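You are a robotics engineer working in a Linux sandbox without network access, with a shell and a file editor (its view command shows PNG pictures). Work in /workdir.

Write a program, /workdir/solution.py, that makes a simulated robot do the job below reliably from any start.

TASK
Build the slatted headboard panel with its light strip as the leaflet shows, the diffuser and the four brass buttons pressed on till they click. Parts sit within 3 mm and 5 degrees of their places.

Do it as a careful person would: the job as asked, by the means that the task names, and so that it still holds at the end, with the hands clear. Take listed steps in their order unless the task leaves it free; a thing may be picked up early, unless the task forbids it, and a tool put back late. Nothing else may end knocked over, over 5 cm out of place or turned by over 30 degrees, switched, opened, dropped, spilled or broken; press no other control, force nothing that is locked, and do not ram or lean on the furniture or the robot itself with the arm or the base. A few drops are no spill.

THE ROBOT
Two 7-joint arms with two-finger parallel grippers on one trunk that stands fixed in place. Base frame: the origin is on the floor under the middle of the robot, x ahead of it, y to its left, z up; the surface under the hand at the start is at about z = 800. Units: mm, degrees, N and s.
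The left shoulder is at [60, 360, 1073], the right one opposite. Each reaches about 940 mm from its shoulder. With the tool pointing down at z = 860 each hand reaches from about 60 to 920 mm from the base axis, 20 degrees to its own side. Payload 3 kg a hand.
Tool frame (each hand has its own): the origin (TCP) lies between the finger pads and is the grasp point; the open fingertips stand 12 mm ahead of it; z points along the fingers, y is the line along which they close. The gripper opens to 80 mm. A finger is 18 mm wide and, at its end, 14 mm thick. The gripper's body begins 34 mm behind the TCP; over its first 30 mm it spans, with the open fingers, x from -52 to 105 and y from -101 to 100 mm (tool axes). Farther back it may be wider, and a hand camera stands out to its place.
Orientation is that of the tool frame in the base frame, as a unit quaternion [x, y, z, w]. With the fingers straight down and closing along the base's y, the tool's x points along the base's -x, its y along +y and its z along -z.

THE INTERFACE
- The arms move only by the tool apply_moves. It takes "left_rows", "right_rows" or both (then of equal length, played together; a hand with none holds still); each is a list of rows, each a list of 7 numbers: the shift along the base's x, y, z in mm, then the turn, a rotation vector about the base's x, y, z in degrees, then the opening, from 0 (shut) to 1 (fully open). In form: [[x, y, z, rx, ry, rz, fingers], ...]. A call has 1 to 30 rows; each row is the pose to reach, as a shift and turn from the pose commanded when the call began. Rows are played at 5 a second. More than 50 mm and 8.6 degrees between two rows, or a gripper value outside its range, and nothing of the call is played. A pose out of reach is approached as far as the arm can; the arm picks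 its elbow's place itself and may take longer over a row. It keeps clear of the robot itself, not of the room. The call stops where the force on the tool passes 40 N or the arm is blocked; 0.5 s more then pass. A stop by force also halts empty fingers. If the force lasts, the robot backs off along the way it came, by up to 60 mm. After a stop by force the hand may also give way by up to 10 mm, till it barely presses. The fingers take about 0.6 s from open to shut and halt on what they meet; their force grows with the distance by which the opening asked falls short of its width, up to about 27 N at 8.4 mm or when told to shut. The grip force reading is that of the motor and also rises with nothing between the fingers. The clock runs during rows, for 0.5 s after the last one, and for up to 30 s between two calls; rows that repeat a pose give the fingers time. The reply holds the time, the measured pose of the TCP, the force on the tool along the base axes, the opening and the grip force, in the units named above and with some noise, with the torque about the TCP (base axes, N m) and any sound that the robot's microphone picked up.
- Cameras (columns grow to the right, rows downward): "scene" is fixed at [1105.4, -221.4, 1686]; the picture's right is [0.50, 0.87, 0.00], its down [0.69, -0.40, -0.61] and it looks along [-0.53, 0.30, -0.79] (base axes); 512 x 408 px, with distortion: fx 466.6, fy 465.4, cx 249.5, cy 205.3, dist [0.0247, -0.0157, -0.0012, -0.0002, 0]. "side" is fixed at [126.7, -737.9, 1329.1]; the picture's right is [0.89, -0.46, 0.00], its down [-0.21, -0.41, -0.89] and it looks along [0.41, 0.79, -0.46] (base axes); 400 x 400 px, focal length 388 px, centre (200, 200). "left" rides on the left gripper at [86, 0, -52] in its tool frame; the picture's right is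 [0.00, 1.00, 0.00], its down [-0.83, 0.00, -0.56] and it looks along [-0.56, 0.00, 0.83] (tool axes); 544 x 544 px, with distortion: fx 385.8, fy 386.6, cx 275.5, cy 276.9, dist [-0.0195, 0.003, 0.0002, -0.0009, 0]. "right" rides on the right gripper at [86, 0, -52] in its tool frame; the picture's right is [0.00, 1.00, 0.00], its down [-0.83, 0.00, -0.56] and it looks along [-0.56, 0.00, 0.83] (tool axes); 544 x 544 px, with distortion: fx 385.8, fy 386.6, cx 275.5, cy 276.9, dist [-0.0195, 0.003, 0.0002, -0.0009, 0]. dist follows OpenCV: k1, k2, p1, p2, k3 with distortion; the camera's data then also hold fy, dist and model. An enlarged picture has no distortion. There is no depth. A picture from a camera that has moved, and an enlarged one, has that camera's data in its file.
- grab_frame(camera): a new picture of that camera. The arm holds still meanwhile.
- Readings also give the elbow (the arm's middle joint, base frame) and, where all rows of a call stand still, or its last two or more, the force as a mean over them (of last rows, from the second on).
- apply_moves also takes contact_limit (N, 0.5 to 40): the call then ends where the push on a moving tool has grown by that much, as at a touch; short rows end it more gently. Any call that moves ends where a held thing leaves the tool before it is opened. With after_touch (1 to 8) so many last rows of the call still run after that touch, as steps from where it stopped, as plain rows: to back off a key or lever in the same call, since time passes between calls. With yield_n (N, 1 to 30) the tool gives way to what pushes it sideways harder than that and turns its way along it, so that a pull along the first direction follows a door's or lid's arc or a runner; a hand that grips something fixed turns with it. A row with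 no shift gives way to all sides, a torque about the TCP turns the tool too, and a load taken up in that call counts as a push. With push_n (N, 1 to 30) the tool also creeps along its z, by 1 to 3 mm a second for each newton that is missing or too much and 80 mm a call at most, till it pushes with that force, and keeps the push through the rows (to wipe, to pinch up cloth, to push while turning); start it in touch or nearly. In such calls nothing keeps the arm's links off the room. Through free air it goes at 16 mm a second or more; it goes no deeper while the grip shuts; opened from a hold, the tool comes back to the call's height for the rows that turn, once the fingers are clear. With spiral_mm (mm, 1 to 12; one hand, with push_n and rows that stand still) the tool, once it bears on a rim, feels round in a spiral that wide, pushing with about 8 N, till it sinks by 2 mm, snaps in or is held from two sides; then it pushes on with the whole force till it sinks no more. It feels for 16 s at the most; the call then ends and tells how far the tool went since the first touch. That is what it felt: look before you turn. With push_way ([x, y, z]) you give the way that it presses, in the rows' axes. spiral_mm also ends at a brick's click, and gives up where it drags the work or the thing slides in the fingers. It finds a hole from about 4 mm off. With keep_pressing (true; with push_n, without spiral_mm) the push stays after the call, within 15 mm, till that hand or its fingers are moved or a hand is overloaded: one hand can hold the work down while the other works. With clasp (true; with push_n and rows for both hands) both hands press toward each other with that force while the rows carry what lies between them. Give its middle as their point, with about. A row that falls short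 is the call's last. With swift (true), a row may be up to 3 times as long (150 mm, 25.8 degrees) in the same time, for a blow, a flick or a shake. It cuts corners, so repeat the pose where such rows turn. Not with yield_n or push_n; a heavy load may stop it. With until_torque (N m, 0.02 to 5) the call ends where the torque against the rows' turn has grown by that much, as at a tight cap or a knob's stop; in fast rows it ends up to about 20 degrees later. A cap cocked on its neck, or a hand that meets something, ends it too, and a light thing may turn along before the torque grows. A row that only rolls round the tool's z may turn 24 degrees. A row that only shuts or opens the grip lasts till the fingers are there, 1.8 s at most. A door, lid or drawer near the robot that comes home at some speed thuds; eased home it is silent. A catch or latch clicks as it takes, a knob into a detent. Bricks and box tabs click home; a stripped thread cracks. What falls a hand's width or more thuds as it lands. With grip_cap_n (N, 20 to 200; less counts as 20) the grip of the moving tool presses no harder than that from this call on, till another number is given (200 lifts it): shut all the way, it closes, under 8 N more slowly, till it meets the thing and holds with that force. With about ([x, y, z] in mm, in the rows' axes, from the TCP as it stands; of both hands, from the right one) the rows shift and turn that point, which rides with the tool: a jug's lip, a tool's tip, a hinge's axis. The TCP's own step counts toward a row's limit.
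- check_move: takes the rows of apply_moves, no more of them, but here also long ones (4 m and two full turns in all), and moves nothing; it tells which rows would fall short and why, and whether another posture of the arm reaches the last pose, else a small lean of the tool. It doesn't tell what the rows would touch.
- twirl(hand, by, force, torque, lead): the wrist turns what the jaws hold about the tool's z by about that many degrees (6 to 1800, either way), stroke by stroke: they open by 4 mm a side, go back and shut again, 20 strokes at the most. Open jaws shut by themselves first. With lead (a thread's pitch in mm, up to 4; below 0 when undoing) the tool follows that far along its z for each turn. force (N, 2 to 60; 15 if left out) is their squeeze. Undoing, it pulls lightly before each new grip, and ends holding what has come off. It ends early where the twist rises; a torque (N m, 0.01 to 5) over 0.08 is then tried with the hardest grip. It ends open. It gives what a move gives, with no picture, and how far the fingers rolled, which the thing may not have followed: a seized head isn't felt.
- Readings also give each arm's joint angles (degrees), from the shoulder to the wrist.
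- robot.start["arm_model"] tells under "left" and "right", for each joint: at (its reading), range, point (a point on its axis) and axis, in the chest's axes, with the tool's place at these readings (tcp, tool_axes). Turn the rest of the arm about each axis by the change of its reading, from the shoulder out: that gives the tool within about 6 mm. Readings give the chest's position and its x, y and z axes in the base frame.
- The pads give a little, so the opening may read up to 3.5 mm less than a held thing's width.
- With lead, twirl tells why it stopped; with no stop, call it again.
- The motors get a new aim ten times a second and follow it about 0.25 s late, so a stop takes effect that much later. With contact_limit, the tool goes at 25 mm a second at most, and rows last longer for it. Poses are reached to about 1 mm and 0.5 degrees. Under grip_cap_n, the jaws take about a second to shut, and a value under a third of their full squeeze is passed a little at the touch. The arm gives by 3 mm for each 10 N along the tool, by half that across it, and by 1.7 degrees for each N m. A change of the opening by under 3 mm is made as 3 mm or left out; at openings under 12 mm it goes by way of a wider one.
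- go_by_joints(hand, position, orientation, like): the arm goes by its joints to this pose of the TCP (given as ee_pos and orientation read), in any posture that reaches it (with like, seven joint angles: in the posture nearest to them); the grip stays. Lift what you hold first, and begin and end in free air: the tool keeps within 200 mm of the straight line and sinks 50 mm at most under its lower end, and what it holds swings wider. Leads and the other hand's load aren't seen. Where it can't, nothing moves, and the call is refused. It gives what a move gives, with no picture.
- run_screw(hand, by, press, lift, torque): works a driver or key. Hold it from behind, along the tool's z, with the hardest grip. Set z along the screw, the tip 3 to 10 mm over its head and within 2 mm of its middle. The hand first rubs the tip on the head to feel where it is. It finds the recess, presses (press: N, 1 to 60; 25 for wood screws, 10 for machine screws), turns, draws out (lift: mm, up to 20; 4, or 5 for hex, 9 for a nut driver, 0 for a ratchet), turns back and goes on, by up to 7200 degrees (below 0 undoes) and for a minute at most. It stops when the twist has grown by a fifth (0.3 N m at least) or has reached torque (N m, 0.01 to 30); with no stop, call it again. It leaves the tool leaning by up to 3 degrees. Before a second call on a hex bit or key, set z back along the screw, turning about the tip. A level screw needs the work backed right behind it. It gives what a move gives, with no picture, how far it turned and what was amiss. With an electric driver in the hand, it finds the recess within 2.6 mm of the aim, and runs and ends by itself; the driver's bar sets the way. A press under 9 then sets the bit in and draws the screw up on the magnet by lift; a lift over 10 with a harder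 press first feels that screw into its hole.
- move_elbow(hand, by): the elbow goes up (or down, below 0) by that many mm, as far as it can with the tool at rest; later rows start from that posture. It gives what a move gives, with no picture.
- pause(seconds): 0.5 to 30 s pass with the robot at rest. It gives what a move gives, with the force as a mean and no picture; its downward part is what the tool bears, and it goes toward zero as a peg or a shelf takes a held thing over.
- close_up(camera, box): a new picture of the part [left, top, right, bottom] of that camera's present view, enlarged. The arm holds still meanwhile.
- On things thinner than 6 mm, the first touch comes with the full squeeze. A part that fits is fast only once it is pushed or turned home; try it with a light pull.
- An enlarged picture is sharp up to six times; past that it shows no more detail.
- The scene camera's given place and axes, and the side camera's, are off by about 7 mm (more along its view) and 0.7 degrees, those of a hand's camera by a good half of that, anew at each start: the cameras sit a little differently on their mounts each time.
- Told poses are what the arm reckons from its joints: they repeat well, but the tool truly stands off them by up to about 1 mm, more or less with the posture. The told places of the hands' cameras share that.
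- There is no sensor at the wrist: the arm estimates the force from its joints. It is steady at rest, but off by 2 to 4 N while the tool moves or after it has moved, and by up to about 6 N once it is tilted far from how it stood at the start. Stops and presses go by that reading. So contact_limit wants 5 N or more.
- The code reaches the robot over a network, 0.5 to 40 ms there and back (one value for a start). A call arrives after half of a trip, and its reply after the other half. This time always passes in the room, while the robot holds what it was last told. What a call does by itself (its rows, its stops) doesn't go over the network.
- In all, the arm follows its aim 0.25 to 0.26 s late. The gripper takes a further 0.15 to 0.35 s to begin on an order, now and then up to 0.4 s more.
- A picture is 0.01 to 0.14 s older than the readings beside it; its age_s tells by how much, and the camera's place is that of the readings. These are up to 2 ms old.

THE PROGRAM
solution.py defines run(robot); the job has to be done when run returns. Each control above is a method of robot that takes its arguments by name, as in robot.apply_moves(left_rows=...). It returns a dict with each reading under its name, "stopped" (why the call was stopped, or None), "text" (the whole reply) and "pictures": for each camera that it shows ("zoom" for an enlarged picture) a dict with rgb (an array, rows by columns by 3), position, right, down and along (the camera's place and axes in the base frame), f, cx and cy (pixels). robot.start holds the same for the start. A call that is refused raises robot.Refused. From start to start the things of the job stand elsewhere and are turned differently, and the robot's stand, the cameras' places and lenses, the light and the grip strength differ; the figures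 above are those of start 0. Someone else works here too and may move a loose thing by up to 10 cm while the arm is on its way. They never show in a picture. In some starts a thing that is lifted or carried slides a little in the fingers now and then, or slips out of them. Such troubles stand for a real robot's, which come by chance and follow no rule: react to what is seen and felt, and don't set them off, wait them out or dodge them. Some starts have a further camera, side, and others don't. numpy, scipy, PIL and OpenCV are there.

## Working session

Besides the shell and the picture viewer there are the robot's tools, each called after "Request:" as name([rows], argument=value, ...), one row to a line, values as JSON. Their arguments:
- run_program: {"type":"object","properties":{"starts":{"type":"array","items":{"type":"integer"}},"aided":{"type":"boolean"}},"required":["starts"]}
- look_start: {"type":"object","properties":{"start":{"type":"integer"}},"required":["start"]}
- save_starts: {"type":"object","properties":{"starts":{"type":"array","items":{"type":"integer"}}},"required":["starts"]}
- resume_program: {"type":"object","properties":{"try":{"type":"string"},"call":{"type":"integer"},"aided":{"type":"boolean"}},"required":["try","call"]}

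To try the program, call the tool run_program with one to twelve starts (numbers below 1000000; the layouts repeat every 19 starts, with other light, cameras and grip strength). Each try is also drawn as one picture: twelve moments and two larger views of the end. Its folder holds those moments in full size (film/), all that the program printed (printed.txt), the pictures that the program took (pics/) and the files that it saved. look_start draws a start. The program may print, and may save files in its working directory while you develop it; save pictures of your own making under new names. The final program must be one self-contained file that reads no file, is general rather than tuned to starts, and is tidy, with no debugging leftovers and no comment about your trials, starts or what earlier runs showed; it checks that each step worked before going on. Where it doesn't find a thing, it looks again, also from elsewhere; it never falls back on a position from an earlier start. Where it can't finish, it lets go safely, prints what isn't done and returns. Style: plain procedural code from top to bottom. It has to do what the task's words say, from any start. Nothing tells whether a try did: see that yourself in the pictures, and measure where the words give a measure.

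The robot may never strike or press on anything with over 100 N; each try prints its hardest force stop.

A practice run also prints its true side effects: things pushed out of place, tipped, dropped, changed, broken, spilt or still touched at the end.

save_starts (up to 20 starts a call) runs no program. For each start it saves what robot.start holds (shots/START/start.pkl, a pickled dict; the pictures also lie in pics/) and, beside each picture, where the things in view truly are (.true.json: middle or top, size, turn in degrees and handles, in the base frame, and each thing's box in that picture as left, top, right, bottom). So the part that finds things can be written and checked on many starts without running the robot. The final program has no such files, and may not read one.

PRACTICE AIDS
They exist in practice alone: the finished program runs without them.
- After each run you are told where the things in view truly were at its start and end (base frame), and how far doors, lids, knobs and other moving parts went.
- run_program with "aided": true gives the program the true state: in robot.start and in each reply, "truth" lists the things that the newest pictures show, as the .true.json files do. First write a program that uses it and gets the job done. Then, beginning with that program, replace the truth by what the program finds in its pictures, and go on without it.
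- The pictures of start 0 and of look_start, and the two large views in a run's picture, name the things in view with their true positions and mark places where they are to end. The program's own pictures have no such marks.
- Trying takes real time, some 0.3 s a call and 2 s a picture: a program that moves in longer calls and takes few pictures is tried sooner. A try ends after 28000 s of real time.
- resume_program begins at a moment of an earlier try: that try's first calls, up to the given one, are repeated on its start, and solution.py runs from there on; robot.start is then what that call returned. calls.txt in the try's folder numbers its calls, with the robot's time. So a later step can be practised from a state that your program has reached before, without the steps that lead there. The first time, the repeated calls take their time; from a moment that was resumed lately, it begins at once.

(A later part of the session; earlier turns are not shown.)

```bash
cd /workdir && cmp solution.py v/final_041.py && echo same && wc -l solution.py src/*.py && cat src/i_plan.py
```

```text
same
  2164 solution.py
    78 src/a_base.py
   179 src/b_shapes.py
   207 src/c_fit.py
    59 src/d_panel.py
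   288 src/e_find.py
    72 src/f_buttons.py
   291 src/g_arm.py
   274 src/h_survey.py
   257 src/i_plan.py
   250 src/j_handle.py
   192 src/k_seat.py
    60 src/z_run.py
  4371 total
# ---------------------------------------------------------------- choosing a grasp
# For each kind: how deep the fingers reach down its sides, and how far from its middle toward the
# camera they take it (so that the camera sees an end or a hole); the better choices come first.

GRASPS = {
    'batten': ((17, 13, 9), (18, -18)),
    'channel': ((12, 8), (8, 20, 0, 35, -20)),
    'strip': ((4.5,), (0, 15, 28, -12)),
    'diffuser': ((7,), (8, 18, 30, 0)),
    'oak slat': ((12, 7), (8, 20, 0, 35, 50, -20)),
    'walnut slat': ((12, 7), (8, 20, 0, 35, 50, -20)),
    'rail': ((12,), (40,)),
    'button': ((11, 8), (0,)),
}
HOVER = 45
RAIL_STOP = 11  # the slats stop the fingers this high; from there a rail slides down its dowels
DOME_GAP = 13
PITCHES = (0, 12, -12, 24, 36)
TIPPING_PITCHES = (48, 42, 36, -30, -25, -20)
SIDEWAYS = np.array([(0, 1, 0), (0, -1, 0), (1, 0, 0), (-1, 0, 0)])
SPARE_SPOTS = lattice((-165, -100, -30, 40), (0, -120, 120, -230, 230, -300, 300, -370, 370), (0, 90))


def is_upright(kind, pose):
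    return tilt_of(pose) < (22 if kind == 'button' else 45)


def lean_of(kind, pose):
    """How far a bar is rolled off its side, where that is too far for the hand to follow; else 0."""
    frame = stance(kind, pose)[0]
    roll = np.degrees(np.arctan2(frame[2, 1], frame[2, 2]))
    return roll if kind != 'button' and abs(roll) > 18 else 0.0


def grasp_frame(part):
    """The part's frame with z upward and y across the jaws, and its size along those axes."""
    kind, pose = part['kind'], part['pose']
    if kind == 'button':
        yaw = heading(pose[:, 2]) * (abs(pose[2, 2]) <= 0.92)
        return shift(*pose[:3, 3]) @ turn(z=yaw), np.array([18, 18, 15 + 3 * length(pose[:2, 2])])
    (frame, size), upright = stance(kind, pose), turn(x=-lean_of(kind, pose))
    if kind == 'rail' and tilt_of(pose) > 162:  # its lip is out of the fingers' way
        return frame @ shift(y=5), size - [0, 10, 0]
    return frame @ upright, abs(upright[:3, :3]) @ size


def grasp_pose(frame, size, yaw, offset, depth, pitch):
    """With a pitch above 0 the camera's side of the hand is raised."""
    tip = 12 * np.cos(np.radians(pitch)) + 9 * abs(np.sin(np.radians(pitch)))
    return frame @ turn(z=yaw) @ shift(pitch / 12 - offset, 0, size[2] / 2 + tip - depth) @ turn(y=pitch) @ DOWN


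def grasps(part, depths, offsets, pitches):
    """The grasps that are clear and in reach, the best first."""
    frame, size = grasp_frame(part)
    maps, found = obstacles([part]), []
    any_way_round = part['kind'] == 'button' and abs(part['pose'][2, 2]) > 0.92
    for yaw, offset, depth, pitch in lattice(range(0, 360, 10 if any_way_round else 180), offsets, depths, pitches):
        if part['kind'] == 'button' and depth < 7 + abs(pitch) / 12:  # the pads would meet only its dome
            continue
        tool = grasp_pose(frame, size, yaw, offset, depth, pitch)
        misses = sum(distance < 8 and angle < 25 for distance, angle in (apart(tool, miss) for miss in part['misses']))
        for hand in HANDS:
            margin = min(reach(hand, tool), reach(hand, shift(z=HOVER) @ tool))
            if margin < 10 or clearance(maps, hand, shift(z=HOVER) @ tool, 60) < 4:
                continue
            rooms = [(min(clearance(maps, hand, tool, size[1] + leeway), 2), leeway) for leeway in (16, 9, 4)]
            room, leeway = max(rooms, key=lambda pair: pair[0] + pair[1] / 40)
            cost = (12 * (2 - room) + (16 - leeway) / 2 + 2 * offsets.index(offset) + 8 * depths.index(depth)
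                    + abs(pitch) / 2 + max(0, 50 - margin) / 4 + 6 * (hand != STATE['hand']) + 10 * misses)
            if room > 0:
                found.append({'hand': hand, 'tool': tool, 'up': np.array([0, 0, 1]), 'width': size[1], 'leeway': leeway,
                              'hold': inverse(tool) @ part['pose'], 'cost': cost})
    return sorted(found, key=lambda grasp: grasp['cost'])


def equal_poses(kind, pose):
    """The poses in which a part looks the same."""
    yaws = {'rail': (0,), 'button': range(0, 360, 15)}.get(kind, (0, 180))
    return [pose @ turn(z=yaw) for yaw in yaws]


def best_goal(hand, hold, goals, width, maps):
    """Of these poses for a held part, the one that suits the arm best, and its cost; None where none will do."""
    best, best_cost, yaw_now = None, np.inf, lean_and_yaw(hand, STATE['aim'][hand])[1]
    for goal in goals:
        tool = goal @ inverse(hold)
        margin = min(reach(hand, tool), reach(hand, shift(z=50) @ tool))
        _, yaw, middle = lean_and_yaw(hand, tool)
        cost = max(0, 50 - margin) / 4 + abs(yaw - middle) / 60 + abs(yaw - yaw_now) / 200
        if margin >= 10 and cost < best_cost and clearance(maps, hand, tool, width + 4) > 0.5:
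            best, best_cost = goal, cost
    return best, best_cost


def seat_maps(part):
    """What is in the way at a part's seat. The fingers just fit between the slats, so these are left out."""
    placed = [other for other in STATE['parts'] if other['placed']]
    maps = obstacles([part] + [other for other in placed if other['kind'] not in ('batten', 'button')])
    return [heights - RAIL_STOP * (part['kind'] == 'rail') for heights in maps]


def plan_seating(part, seat):
    """The cheapest grasp with which one hand brings the part straight to its seat, or None."""
    kind, maps, best = part['kind'], seat_maps(part), None
    for grasp in grasps(part, *GRASPS[kind], PITCHES):
        if best and grasp['cost'] >= best['cost']:
            break
        cost = grasp['cost'] + best_goal(grasp['hand'], grasp['hold'], equal_poses(kind, seat), grasp['width'], maps)[1]
        if cost < (best['cost'] if best else np.inf):
            best = {**grasp, 'cost': cost}
    return best


def plan_pick(part, seat):
    """The grasp for seating the part, else one for turning it over or for taking it to a better place. May be None."""
    kind, (_, size) = part['kind'], grasp_frame(part)
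    offsets = tuple(dict.fromkeys(way * min(span, size[0] / 2 - 9) for span in (18, 54, 90, 126) for way in (1, -1)))
    if is_upright(kind, part['pose']) and not lean_of(kind, part['pose']):
        options = [plan_seating(part, seat)]
        if options[0] is None:
            depths = GRASPS[kind][0]
            options = grasps(part, depths, offsets, PITCHES + (-24,)) or grasps(part, depths[:1], offsets, (42, 48))
    elif kind == 'button':
        options = grasps(part, (size[2] - 2, size[2] - 5, size[2] - 7), offsets, TIPPING_PITCHES + (0,))
        options.sort(key=lambda grasp: grasp['cost']
                     + 3 * min(tilt_of(turn(y=pitch) @ DOWN @ grasp['hold']) for pitch in (-25, 48)))
    else:
        depths = (0.62 * size[2], (0.5 if lean_of(kind, part['pose']) else 0.35) * size[2])
        options = (grasps(part, depths, (66 if size[0] == 160 else 54,), (0, 12))
                   or grasps(part, depths, offsets, PITCHES + (-24,)))
    return options[0] if options else None


def supposing(part, pose, plan, seat):
    """What this way of planning gives if the part lay in that pose."""
    kept, part['pose'] = part['pose'], pose
    grasp = plan(part, seat)
    part['pose'] = kept
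    return grasp


def find_blocker(part, seat):
    """A loose neighbour without which the part is much easier to take, and that can itself be taken; or None."""
    known, points = STATE['parts'], apply(part['pose'], skin(SHAPES[part['kind']]['boxes'], 20))
    grasp = plan_pick(part, seat)
    for other in loose_parts():
        gap = (abs(apply(inverse(other['pose']), points)) - SHAPES[other['kind']]['size'] / 2).max(1).min()
        if other is not part and gap < 100 and len(other['misses']) < 2:
            forget(other)
            freed = plan_pick(part, seat)
            STATE['parts'] = known
            if freed and (grasp is None or freed['cost'] < grasp['cost'] - 5) and plan_pick(other, seat):
                return other
    return None


def fingertip_poses(points, maps, gap=0):
    """The hands, with their poses, that can set their fingertips on one of these points: upright, or else leaning."""
    for pitch in (0, -20, 25, -31, 45, -36):
        attitude = turn(y=pitch) @ shift(x=-9 * np.sign(pitch), z=12) @ DOWN
        tools = [shift(*point) @ turn(z=yaw) @ attitude for point in points for yaw in range(0, 360, 15)]
        touches = [(hand, tool) for hand in HANDS for tool in tools if reach(hand, tool) > 15
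                   and all(clearance(maps, hand, tool @ shift(z=-back), gap) > 0 for back in (0, 30))]
        if touches:
            break
    return touches


def slide_options(part, maps):
    """Ways of shifting a part along the bench: the fingertips' poses, the direction, and whether it is drawn.

    A button goes with its dome between the fingers. A bar is pushed from behind, or else drawn by its top.
    """
    frame, size = grasp_frame(part)
    directions = [turn(z=yaw)[:3, 0] for yaw in range(0, 360, 15)]
    if part['kind'] == 'button':
        touches = fingertip_poses(apply(frame, [(0, 0, size[2] / 2 - 2)]), maps, DOME_GAP)
        return [([touch for touch in touches if abs(touch[1][:3, 1] @ way) > 0.95], way, True) for way in directions]
    options = []
    for way in SIDEWAYS:
        point = apply(frame, [0, 0, max(size[2] / 2 - 9, 3 - size[2] / 2)] - way * (size / 2 + 18))
        options.append((fingertip_poses([point], maps), frame[:3, :3] @ way * [1, 1, 0], False))
    touches = fingertip_poses(apply(frame, lattice((0, -0.2, 0.2, -0.35, 0.35), (0, -0.25, 0.25), [0.5]) * size), maps)
    return options + [(touches, way, True) for way in directions]


def plan_slide(part, seat):
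    """Hand, pose, opening, way and manner for shifting the part to where it can be taken, or None."""
    (frame, size), maps, gap = grasp_frame(part), obstacles([part]), DOME_GAP * (part['kind'] == 'button')
    sole = apply(frame, lattice(np.linspace(-1, 1, 21), (-1, 1), (-1,)) * (size / 2 - [4, 4, 0]))
    floor, best, best_cost = np.clip(maps[0][cells(sole)] - sole[:, 2], -3, 0), None, np.inf
    for (touches, direction, drawn), distance in product(slide_options(part, maps), (25, 50, 85)):
        way, steps = distance * direction, np.linspace(8, 1.15 * distance, 8)[:, None] * direction
        unevenness = abs(np.maximum(maps[0][cells(sole + steps[:, None])] - sole[:, 2], -3) - floor).max()
        if best_cost < 20 + 25 * drawn or unevenness > 2.5:
            continue
        touch = next(((hand, tool) for hand, tool in touches if reach(hand, shift(*way) @ tool) > 15
                      and all(clearance(maps, hand, shift(*step) @ tool, gap) > 0 for step in steps)), None)
        grasp = touch and supposing(part, shift(*way) @ part['pose'], plan_pick, seat)
        if grasp and grasp['cost'] + 25 * drawn < best_cost:
            best, best_cost = (*touch, gap, way, drawn), grasp['cost'] + 25 * drawn
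    return best


def plan_nudge(part, seat):
    """The same for a push on the part's top edge: toward upright or the open, and after each miss another way."""
    (frame, size), maps = grasp_frame(part), obstacles([part])
    pushes = [(side, 28 * frame[:3, :3] @ side * [1, 1, 0]) for side in SIDEWAYS]
    pushes.sort(key=lambda push: push[1] @ part['pose'][:3, 2])
    if not lean_of(part['kind'], part['pose']):
        pushes.sort(key=lambda push: supposing(part, shift(*push[1]) @ part['pose'], plan_pick, seat) is None)
    first = len(part['misses']) % len(pushes)
    for (side, way), depth in product(pushes[first:] + pushes[:first], (12, 9, 6, 3.5)):
        for hand, tool in fingertip_poses([apply(frame, [0, 0, size[2] / 2 - depth] - side * (size / 2 + 18))], maps):
            if all(clearance(maps, hand, shift(*done * way) @ tool, 0) > 0 for done in np.linspace(0.2, 1.15, 6)):
                return hand, tool, 0, way, False
    return None


def spare_places(part, seat):
    """Level poses on free patches of the board: first those from where the part can be seated, the nearest first."""
    heights, size, second_best = obstacles([part])[1], SHAPES[part['kind']]['size'], []
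    around = lattice(*[np.arange(-half, half + 1, 4) for half in size[:2] / 2 + [14, 18]], [0])
    sole = lattice([-0.45, 0.45], [-1, 1], [0]) * size
    distances = length(SPARE_SPOTS[:, :2] - seat[:2, 3]) + 0.5 * length(SPARE_SPOTS[:, :2] - part['pose'][:2, 3])
    for other in loose_parts():
        if other['misses'] and other is not part:  # it needs the room
            distances += 5 * np.maximum(230 - length(SPARE_SPOTS[:, :2] - other['pose'][:2, 3]), 0)
    for x, y, yaw in SPARE_SPOTS[np.argsort(distances)]:
        place = shift(x, y, BOARD_LEVEL + size[2] / 2) @ turn(z=yaw)
        if heights[cells(apply(place, around))].max() < BOARD_LEVEL + 1 and off_board(apply(place, sole)).max() < -8:
            for pose in (place, place @ turn(z=180))[:1 + (part['kind'] == 'rail')]:
                plan = supposing(part, pose, plan_seating, seat)
                if plan and plan['cost'] < 25:
                    yield pose
                else:
                    second_best.append(pose)
    yield from second_best


def resting_goals(part, place):
    """Groups of poses in which the held part could be set down at this place, the better groups first.

    A bar keeps the side up that is up in the hand. A button is tipped as far toward standing as the hand can.
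    """
    kind, in_hand = part['kind'], DOWN @ part['hold']
    if kind != 'button':
        frame, size = stance(kind, in_hand)
        fingertips = apply(inverse(frame) @ DOWN, [(-9, 0, 12), (9, 0, 12)])[:, 2].min()
        level = shift(*place[:2, 3], BOARD_LEVEL + max(size[2] / 2, 1.5 - fingertips)) @ turn(z=heading(place[:, 0]))
        return [[pose @ inverse(frame) @ in_hand for pose in equal_poses(kind, level)]]
    spot, centred = shift(*place[:2, 3], BOARD_LEVEL + 12), shift(*-in_hand[:3, 3]) @ in_hand
    attitudes = sorted((turn(y=pitch) @ centred for pitch in TIPPING_PITCHES + PITCHES), key=tilt_of)
    return [[spot @ turn(z=yaw) @ attitude for yaw in range(0, 360, 30)] for attitude in attitudes[:3]]
```

```bash
cd /workdir && cat src/j_handle.py && cat t59.py
```

```text
# ---------------------------------------------------------------- picking and setting down

def hold_spread(part, hold, creep, nod, slack):
    """A spread for a part in the jaws, in its own axes: it can slide and nod between the pads, and little else."""
    across = abs(hold[1, :3])
    spread = np.r_[creep * (1 - across) + slack * across, nod * across + slack * (1 - across)]
    return spread * (1, 1, 1, 1, 1, part['kind'] != 'button')


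def is_held(hand, part):
    return 'width' in part and 2.5 < reading(hand, 'finger_gap') < part['width'] + 2.5


def squared(kind, hold, gap):
    """The hold of a bar once the pads have rolled it flat: onto its nearer side, unless the gap tells otherwise."""
    roll, size = heading(hold[1, 1:3]), SHAPES[kind]['size']
    quarter = min(range(-2, 3), key=lambda quarter: abs(roll - 90 * quarter) / 10 + abs(size[1 + quarter % 2] - gap))
    return hold @ turn(x=roll - 90 * quarter)


def back_off(hand, distance=40, way=(0, 0, 1)):
    move(hand, [shift(*np.multiply(way, distance)) @ STATE['aim'][hand]])


def let_go(hand, part, leeway, way=(0, 0, 1)):
    """Opens the fingers, wider where they have caught on something else, and backs off."""
    set_fingers(hand, part.pop('width') + leeway)
    if reading(hand, 'finger_gap') > STATE['opening'][hand] + 2:
        dbg('  CAUGHT', reading(hand, 'finger_gap'), STATE['opening'][hand], reading(hand, 'grip_force'))  #DBG
        set_fingers(hand, min(reading(hand, 'finger_gap') + 5, 80))
    back_off(hand, 40, way)


def take(part, grasp):
    """Checks from close by that the part is still where it was, and grips it. Returns whether that worked."""
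    kind, hand, up, width = part['kind'], grasp['hand'], grasp['up'], grasp['width']
    pose, values = refit([snap(hand)], part, up)
    dbg('pick', kind, hand, 'cost', grasp['cost'], 'leeway', grasp['leeway'], 'hold', grasp['hold'][:3, 3], 'pitch', tilt_of(DOWN @ grasp['hold']), 'fix', (inverse(part['pose']) @ pose)[:3, 3], apart(pose, part['pose'])[1], 'support', values.mean(), len(values))  #DBG
    if share(values) < 0.5:
        return False
    part['pose'], tool = pose, pose @ inverse(grasp['hold'])
    set_fingers(hand, width + grasp['leeway'])
    move(hand, [shift(*HOVER * up) @ tool])
    if move(hand, [tool], 5, contact_limit=10) or apart(tool_pose(hand), tool)[0] < 2:
        hold = inverse(tool_pose(hand)) @ pose
        hold[1, 3] = grasp['hold'][1, 3]
        dbg('  miss', (inverse(tool) @ tool_pose(hand))[:3, 3])  #DBG
        set_fingers(hand, 0)
        gap, leant = reading(hand, 'finger_gap'), kind != 'button' and abs(hold[1, :3]).max() < 0.96
        dbg('  gap', gap, leant)  #DBG
        if (3 if leant else width - 4) < gap < width + 2.5:
            part.update(hold=squared(kind, hold, gap) if leant else hold, width=min(width, gap + 2))
            return True
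        set_fingers(hand, width + grasp['leeway'])
    dbg('  TAKE FAILED', (inverse(tool) @ tool_pose(hand))[:3, 3])  #DBG
    back_off(hand, HOVER, up)
    return False


def lift(hand, part, height):
    """Raises the held part, at first with care. One that sticks is let go. Returns whether it is up and in the hand."""
    start = STATE['aim'][hand]
    if move(hand, [shift(z=14) @ start], 5, contact_limit=25) and is_held(hand, part):
        move(hand, [shift(z=max(height, 14)) @ start], 12)
    elif is_held(hand, part):
        dbg('  STUCK', (tool_pose(hand) - start)[:3, 3], reading(hand, 'force'))  #DBG
        move(hand, [start], 5, contact_limit=10)
        let_go(hand, part, 3.5)
        part['misses'].append(start)
        return False
    return still_held(hand, part)


def pick(part, grasp):
    """Lifts a part off the bench. Returns whether it is in the hand."""
    hand = grasp['hand']
    take_turn(hand)
    STATE['opening'][hand] = 60
    if not (travel(hand, shift(z=HOVER) @ grasp['tool']) and take(part, grasp)):
        part['misses'].append(grasp['tool'])
        return False
    return lift(hand, part, HOVER)


def still_held(hand, part):
    """Keeps track of a carried part. One that has slipped out is looked for under the hand."""
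    part['pose'] = tool_pose(hand) @ part['hold']
    if is_held(hand, part):
        return True
    dbg('LOST', part['kind'], part['pose'][:3, 3], reading(hand, 'finger_gap'))  #DBG
    let_go(hand, part, 20)
    forget(part)
    look_for(part['kind'], part['pose'][:3, 3])
    return False


def measure_hold(hand, part):
    """Looks how the part sits in the fingers. Returns the view, or None where it can't be made out."""
    kind, view = part['kind'], snap(hand)
    views, part['pose'] = edge_views(kind, [view]), view['tool'] @ part['hold']
    ends_seen = (~support(views, kind, part['pose'])[1]).sum() > 5
    pose, best = None, 0.5
    for creep, nod in ((1.2, 1), (3, 2)) if kind == 'button' else ((1.2, 1), (5, 5), (9, 10), (20, 2)):
        trial = search_pose(views, kind, part['pose'], hold_spread(part, part['hold'], creep, nod, 0.3))
        trial = fit_pose(views, kind, trial, hold_spread(part, part['hold'], 1.2, 1, 0.4))
        merit = clarity(views, kind, trial) if ends_seen else share(support(views, kind, trial)[0])
        if merit > best:
            pose, best = trial, merit + (0.1 if kind == 'button' else 0.05)
        if best > 0.8:
            break
    dbg_hover(view, part, pose)  #DBG
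    if pose is None:
        dbg('  HOLD NOT SEEN', merit)  #DBG
        return None
    if kind == 'button':  # one view tells little about the distance of so small a thing
        sight = (pose - view['eye'])[:3, 3]
        pose = shift(*0.85 * sight * (sight @ (part['pose'] - pose)[:3, 3]) / (sight @ sight)) @ pose
    dbg('  hold change', (inverse(part['pose']) @ pose)[:3, 3], turn_vector(inverse(part['pose']) @ pose), 'merit', best - 0.05, creep)  #DBG
    part['pose'], part['hold'] = pose, inverse(view['tool']) @ pose
    return view


def carry(hand, part, goal):
    """Brings the held part to this pose in free air. Returns whether it is there."""
    arrived = travel(hand, goal @ inverse(part['hold']), part)
    return still_held(hand, part) and arrived


def height_over(hand, part, goal):
    part['pose'] = tool_pose(hand) @ part['hold']
    return part['pose'][2, 3] - goal[2, 3]


def lower(hand, part, goal, force):
    """Lowers the held part till it bears. Returns how high above the goal it stays."""
    move(hand, [shift(z=-1.5) @ goal @ inverse(part['hold'])], 2.5, contact_limit=force)
    dbg('  lowered', (tool_pose(hand) @ part['hold'] - goal)[:3, 3], reading(hand, 'force'), bool(STATE['reply']['stopped']))  #DBG
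    return height_over(hand, part, goal)


def set_down(hand, part, goal):
    """Sets the held part down on the board. Returns whether it got there."""
    if not carry(hand, part, shift(z=35) @ goal):
        return False
    if part['kind'] != 'button':
        measure_hold(hand, part)
    lower(hand, part, goal, 8)
    if not still_held(hand, part):
        return False
    let_go(hand, part, 12)
    return True


def put_aside(hand, part, seat):
    """Sets the held part down on a free patch of the board, or else right under the hand."""
    maps, width = obstacles([part]), part['width'] + 8
    for place in islice(spare_places(part, seat), 12):
        goals = (best_goal(hand, part['hold'], group, width, maps)[0] for group in resting_goals(part, place))
        goal = next((goal for goal in goals if goal is not None), None)
        if goal is not None: dbg('aside', part['kind'], goal[:3, 3], tilt_of(goal))  #DBG
        if goal is not None and (set_down(hand, part, goal) or not is_held(hand, part)):
            return
    dbg('NO SPARE PLACE')  #DBG
    move(hand, [shift(z=TABLE_LEVEL - part['pose'][2, 3]) @ STATE['aim'][hand]], 4, contact_limit=7)
    part['pose'] = tool_pose(hand) @ part['hold']
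    let_go(hand, part, 12)


def touch_down(hand, tool, gap=0):
    """Brings the fingertips down to just over this pose. Returns whether they got near it."""
    take_turn(hand)
    STATE['opening'][hand] = gap
    if not travel(hand, tool @ shift(z=-30)):
        return False
    set_fingers(hand, gap)
    move(hand, [shift(z=8) @ tool], 5, contact_limit=9)
    return True


def slide(hand, tool, gap, way, drawn):
    """Shifts a part along the bench, drawn with a push on its top or pushed from behind. Returns the fingers' way."""
    travelled = np.zeros(2)
    if touch_down(hand, tool, gap):
        if move(hand, [shift(z=-4 * drawn) @ tool], 1.5, contact_limit=6) or drawn:
            start = shift(z=-drawn * (1.5 if gap else 3.5)) @ STATE['aim'][hand]
            dbg('SLIDE', way, drawn, 'touch', tool_pose(hand)[2, 3] - tool[2, 3], reading(hand, 'force'))  #DBG
            move(hand, [start, shift(*1.15 * way) @ start], 3, contact_limit=22 if drawn else 10)
            dbg('  slid', (tool_pose(hand) - tool)[:3, 3], reading(hand, 'force'))  #DBG
            travelled = (tool_pose(hand) - tool)[:2, 3]
        back_off(hand, 30, -tool[:3, 2])
    return travelled


def move_aside(part, seat):
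    """Takes a part that is in the way to a free patch of the board."""
    grasp = plan_pick(part, seat)
    if grasp and pick(part, grasp):
        put_aside(grasp['hand'], part, seat)


def make_room(part, seat):
    """For a part that the fingers can't get round: takes a neighbour away, slides it into the open, or nudges it.

    Where none of that can be done, it may not be the part at all, and the bench is searched again.
    """
    blocker = find_blocker(part, seat)
    plan = not blocker and plan_slide(part, seat)
    nudge = not blocker and not plan and plan_nudge(part, seat)
    dbg('MAKE ROOM', part['kind'], blocker and blocker['kind'], plan and plan[3], nudge and nudge[3])  #DBG
    part['misses'].append(part['pose'])
    if plan:
        part.update(pose=shift(*slide(*plan)) @ part['pose'], misses=[])
    elif nudge:
        slide(*nudge)
    elif blocker:
        blocker['misses'].append(blocker['pose'])
        blocker = inspect(blocker)
        if blocker:
            move_aside(blocker, seat)
    else:
        for zone in ZONES:
            search(zone)


def hand_over(giver, part):
    """Passes a bar to the other hand, which takes it a quarter turn further round. Returns whether that worked."""
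    taker, kind, in_hand = other_hand(giver), part['kind'], DOWN @ part['hold']
    meeting = shift(*apply(STATE['frame'][giver], [440, 0, 0])[:2], 140)
    sides = {hand: meeting @ turn(x=-45 * SIDE[hand]) for hand in HANDS}
    roll, size = inverse(stance(kind, in_hand)[0]) @ in_hand, stance(kind, in_hand)[1][[0, 2, 1]]
    up = sides[taker][:3, 2]
    goals = [sides[giver] @ turn(z=yaw) @ roll for yaw in (0, 180)]
    goal = max(goals, key=lambda pose: (pose[:3, 2] - 0.1 * pose[:3, 1]) @ up)
    if not carry(giver, part, goal) or measure_hold(giver, part) is None:
        return False
    given = apply(inverse(meeting), STATE['aim'][giver][:3, 3])[0]
    tool = grasp_pose(sides[taker], size, 180 * (given < 0), 108 - abs(given), min(10.5, 0.45 * size[2]), 0)
    tool = part['pose'] @ inverse(goal) @ tool
    grasp = {'hand': taker, 'up': up, 'width': size[1], 'leeway': 18, 'hold': inverse(tool) @ part['pose'], 'cost': 0}
    STATE['opening'][taker], given_part = 60, dict(part)
    near = travel(taker, shift(*200 * up) @ tool) and move(taker, [shift(*HOVER * up) @ tool], 25)
    passed = near and take(part, grasp)
    if passed:
        let_go(giver, given_part, 18, sides[giver][:3, 2])
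    keeper, idle = (taker, giver) if passed else (giver, taker)
    back_off(idle, 160, sides[idle][:3, 2])
    take_turn(keeper)
    return still_held(keeper, part) and passed


import off
from off import *
RUN='041_start190'
STATE.update(pickle.load(open(f'v/survey_{RUN}.pkl','rb'))); STATE['hand']='right'
STATE['aim']={h:shift(-100,-200,250)@DOWN for h in HANDS}
def V(*ns): return [{**rview(RUN,n),'call':n} for n in ns]
def dp(t,p): print(t,p['kind'],p['pose'][:3,3],'yaw %.1f tilt %.1f cl %.2f'%(heading(p['pose'][:,0]),tilt_of(p['pose']),p['clarity']))
off.dbg_part=dp
seat=STEPS[0][1]
def show():
    for p in parts_of('batten'):
        dp('   have',p); g=plan_seating(p,seat); q=plan_pick(p,seat)
        print('      seating',g and (g['cost'],g['hold'][:3,3]),'pick',q and (q['cost'],q['hold'][:3,3],tilt_of(DOWN@q['hold'])),'spare',[s[:2,3] for s in islice(spare_places(p,seat),4)])
for ns in ((61,63),(68,70),(80,82),(98,100),(115,117),(132,134)):
    off.look=lambda *a:V(*ns)
    known=min(parts_of('batten'),key=lambda p:awkwardness(p,seat)); print(ns); dp('known',known)
    part=inspect(known); show()
    if ns==(61,63): part['misses'].append(plan_pick(part,seat)['tool'])
    pickle.dump(dict(STATE),open(f'v/st190_{ns[0]}.pkl','wb'))
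```

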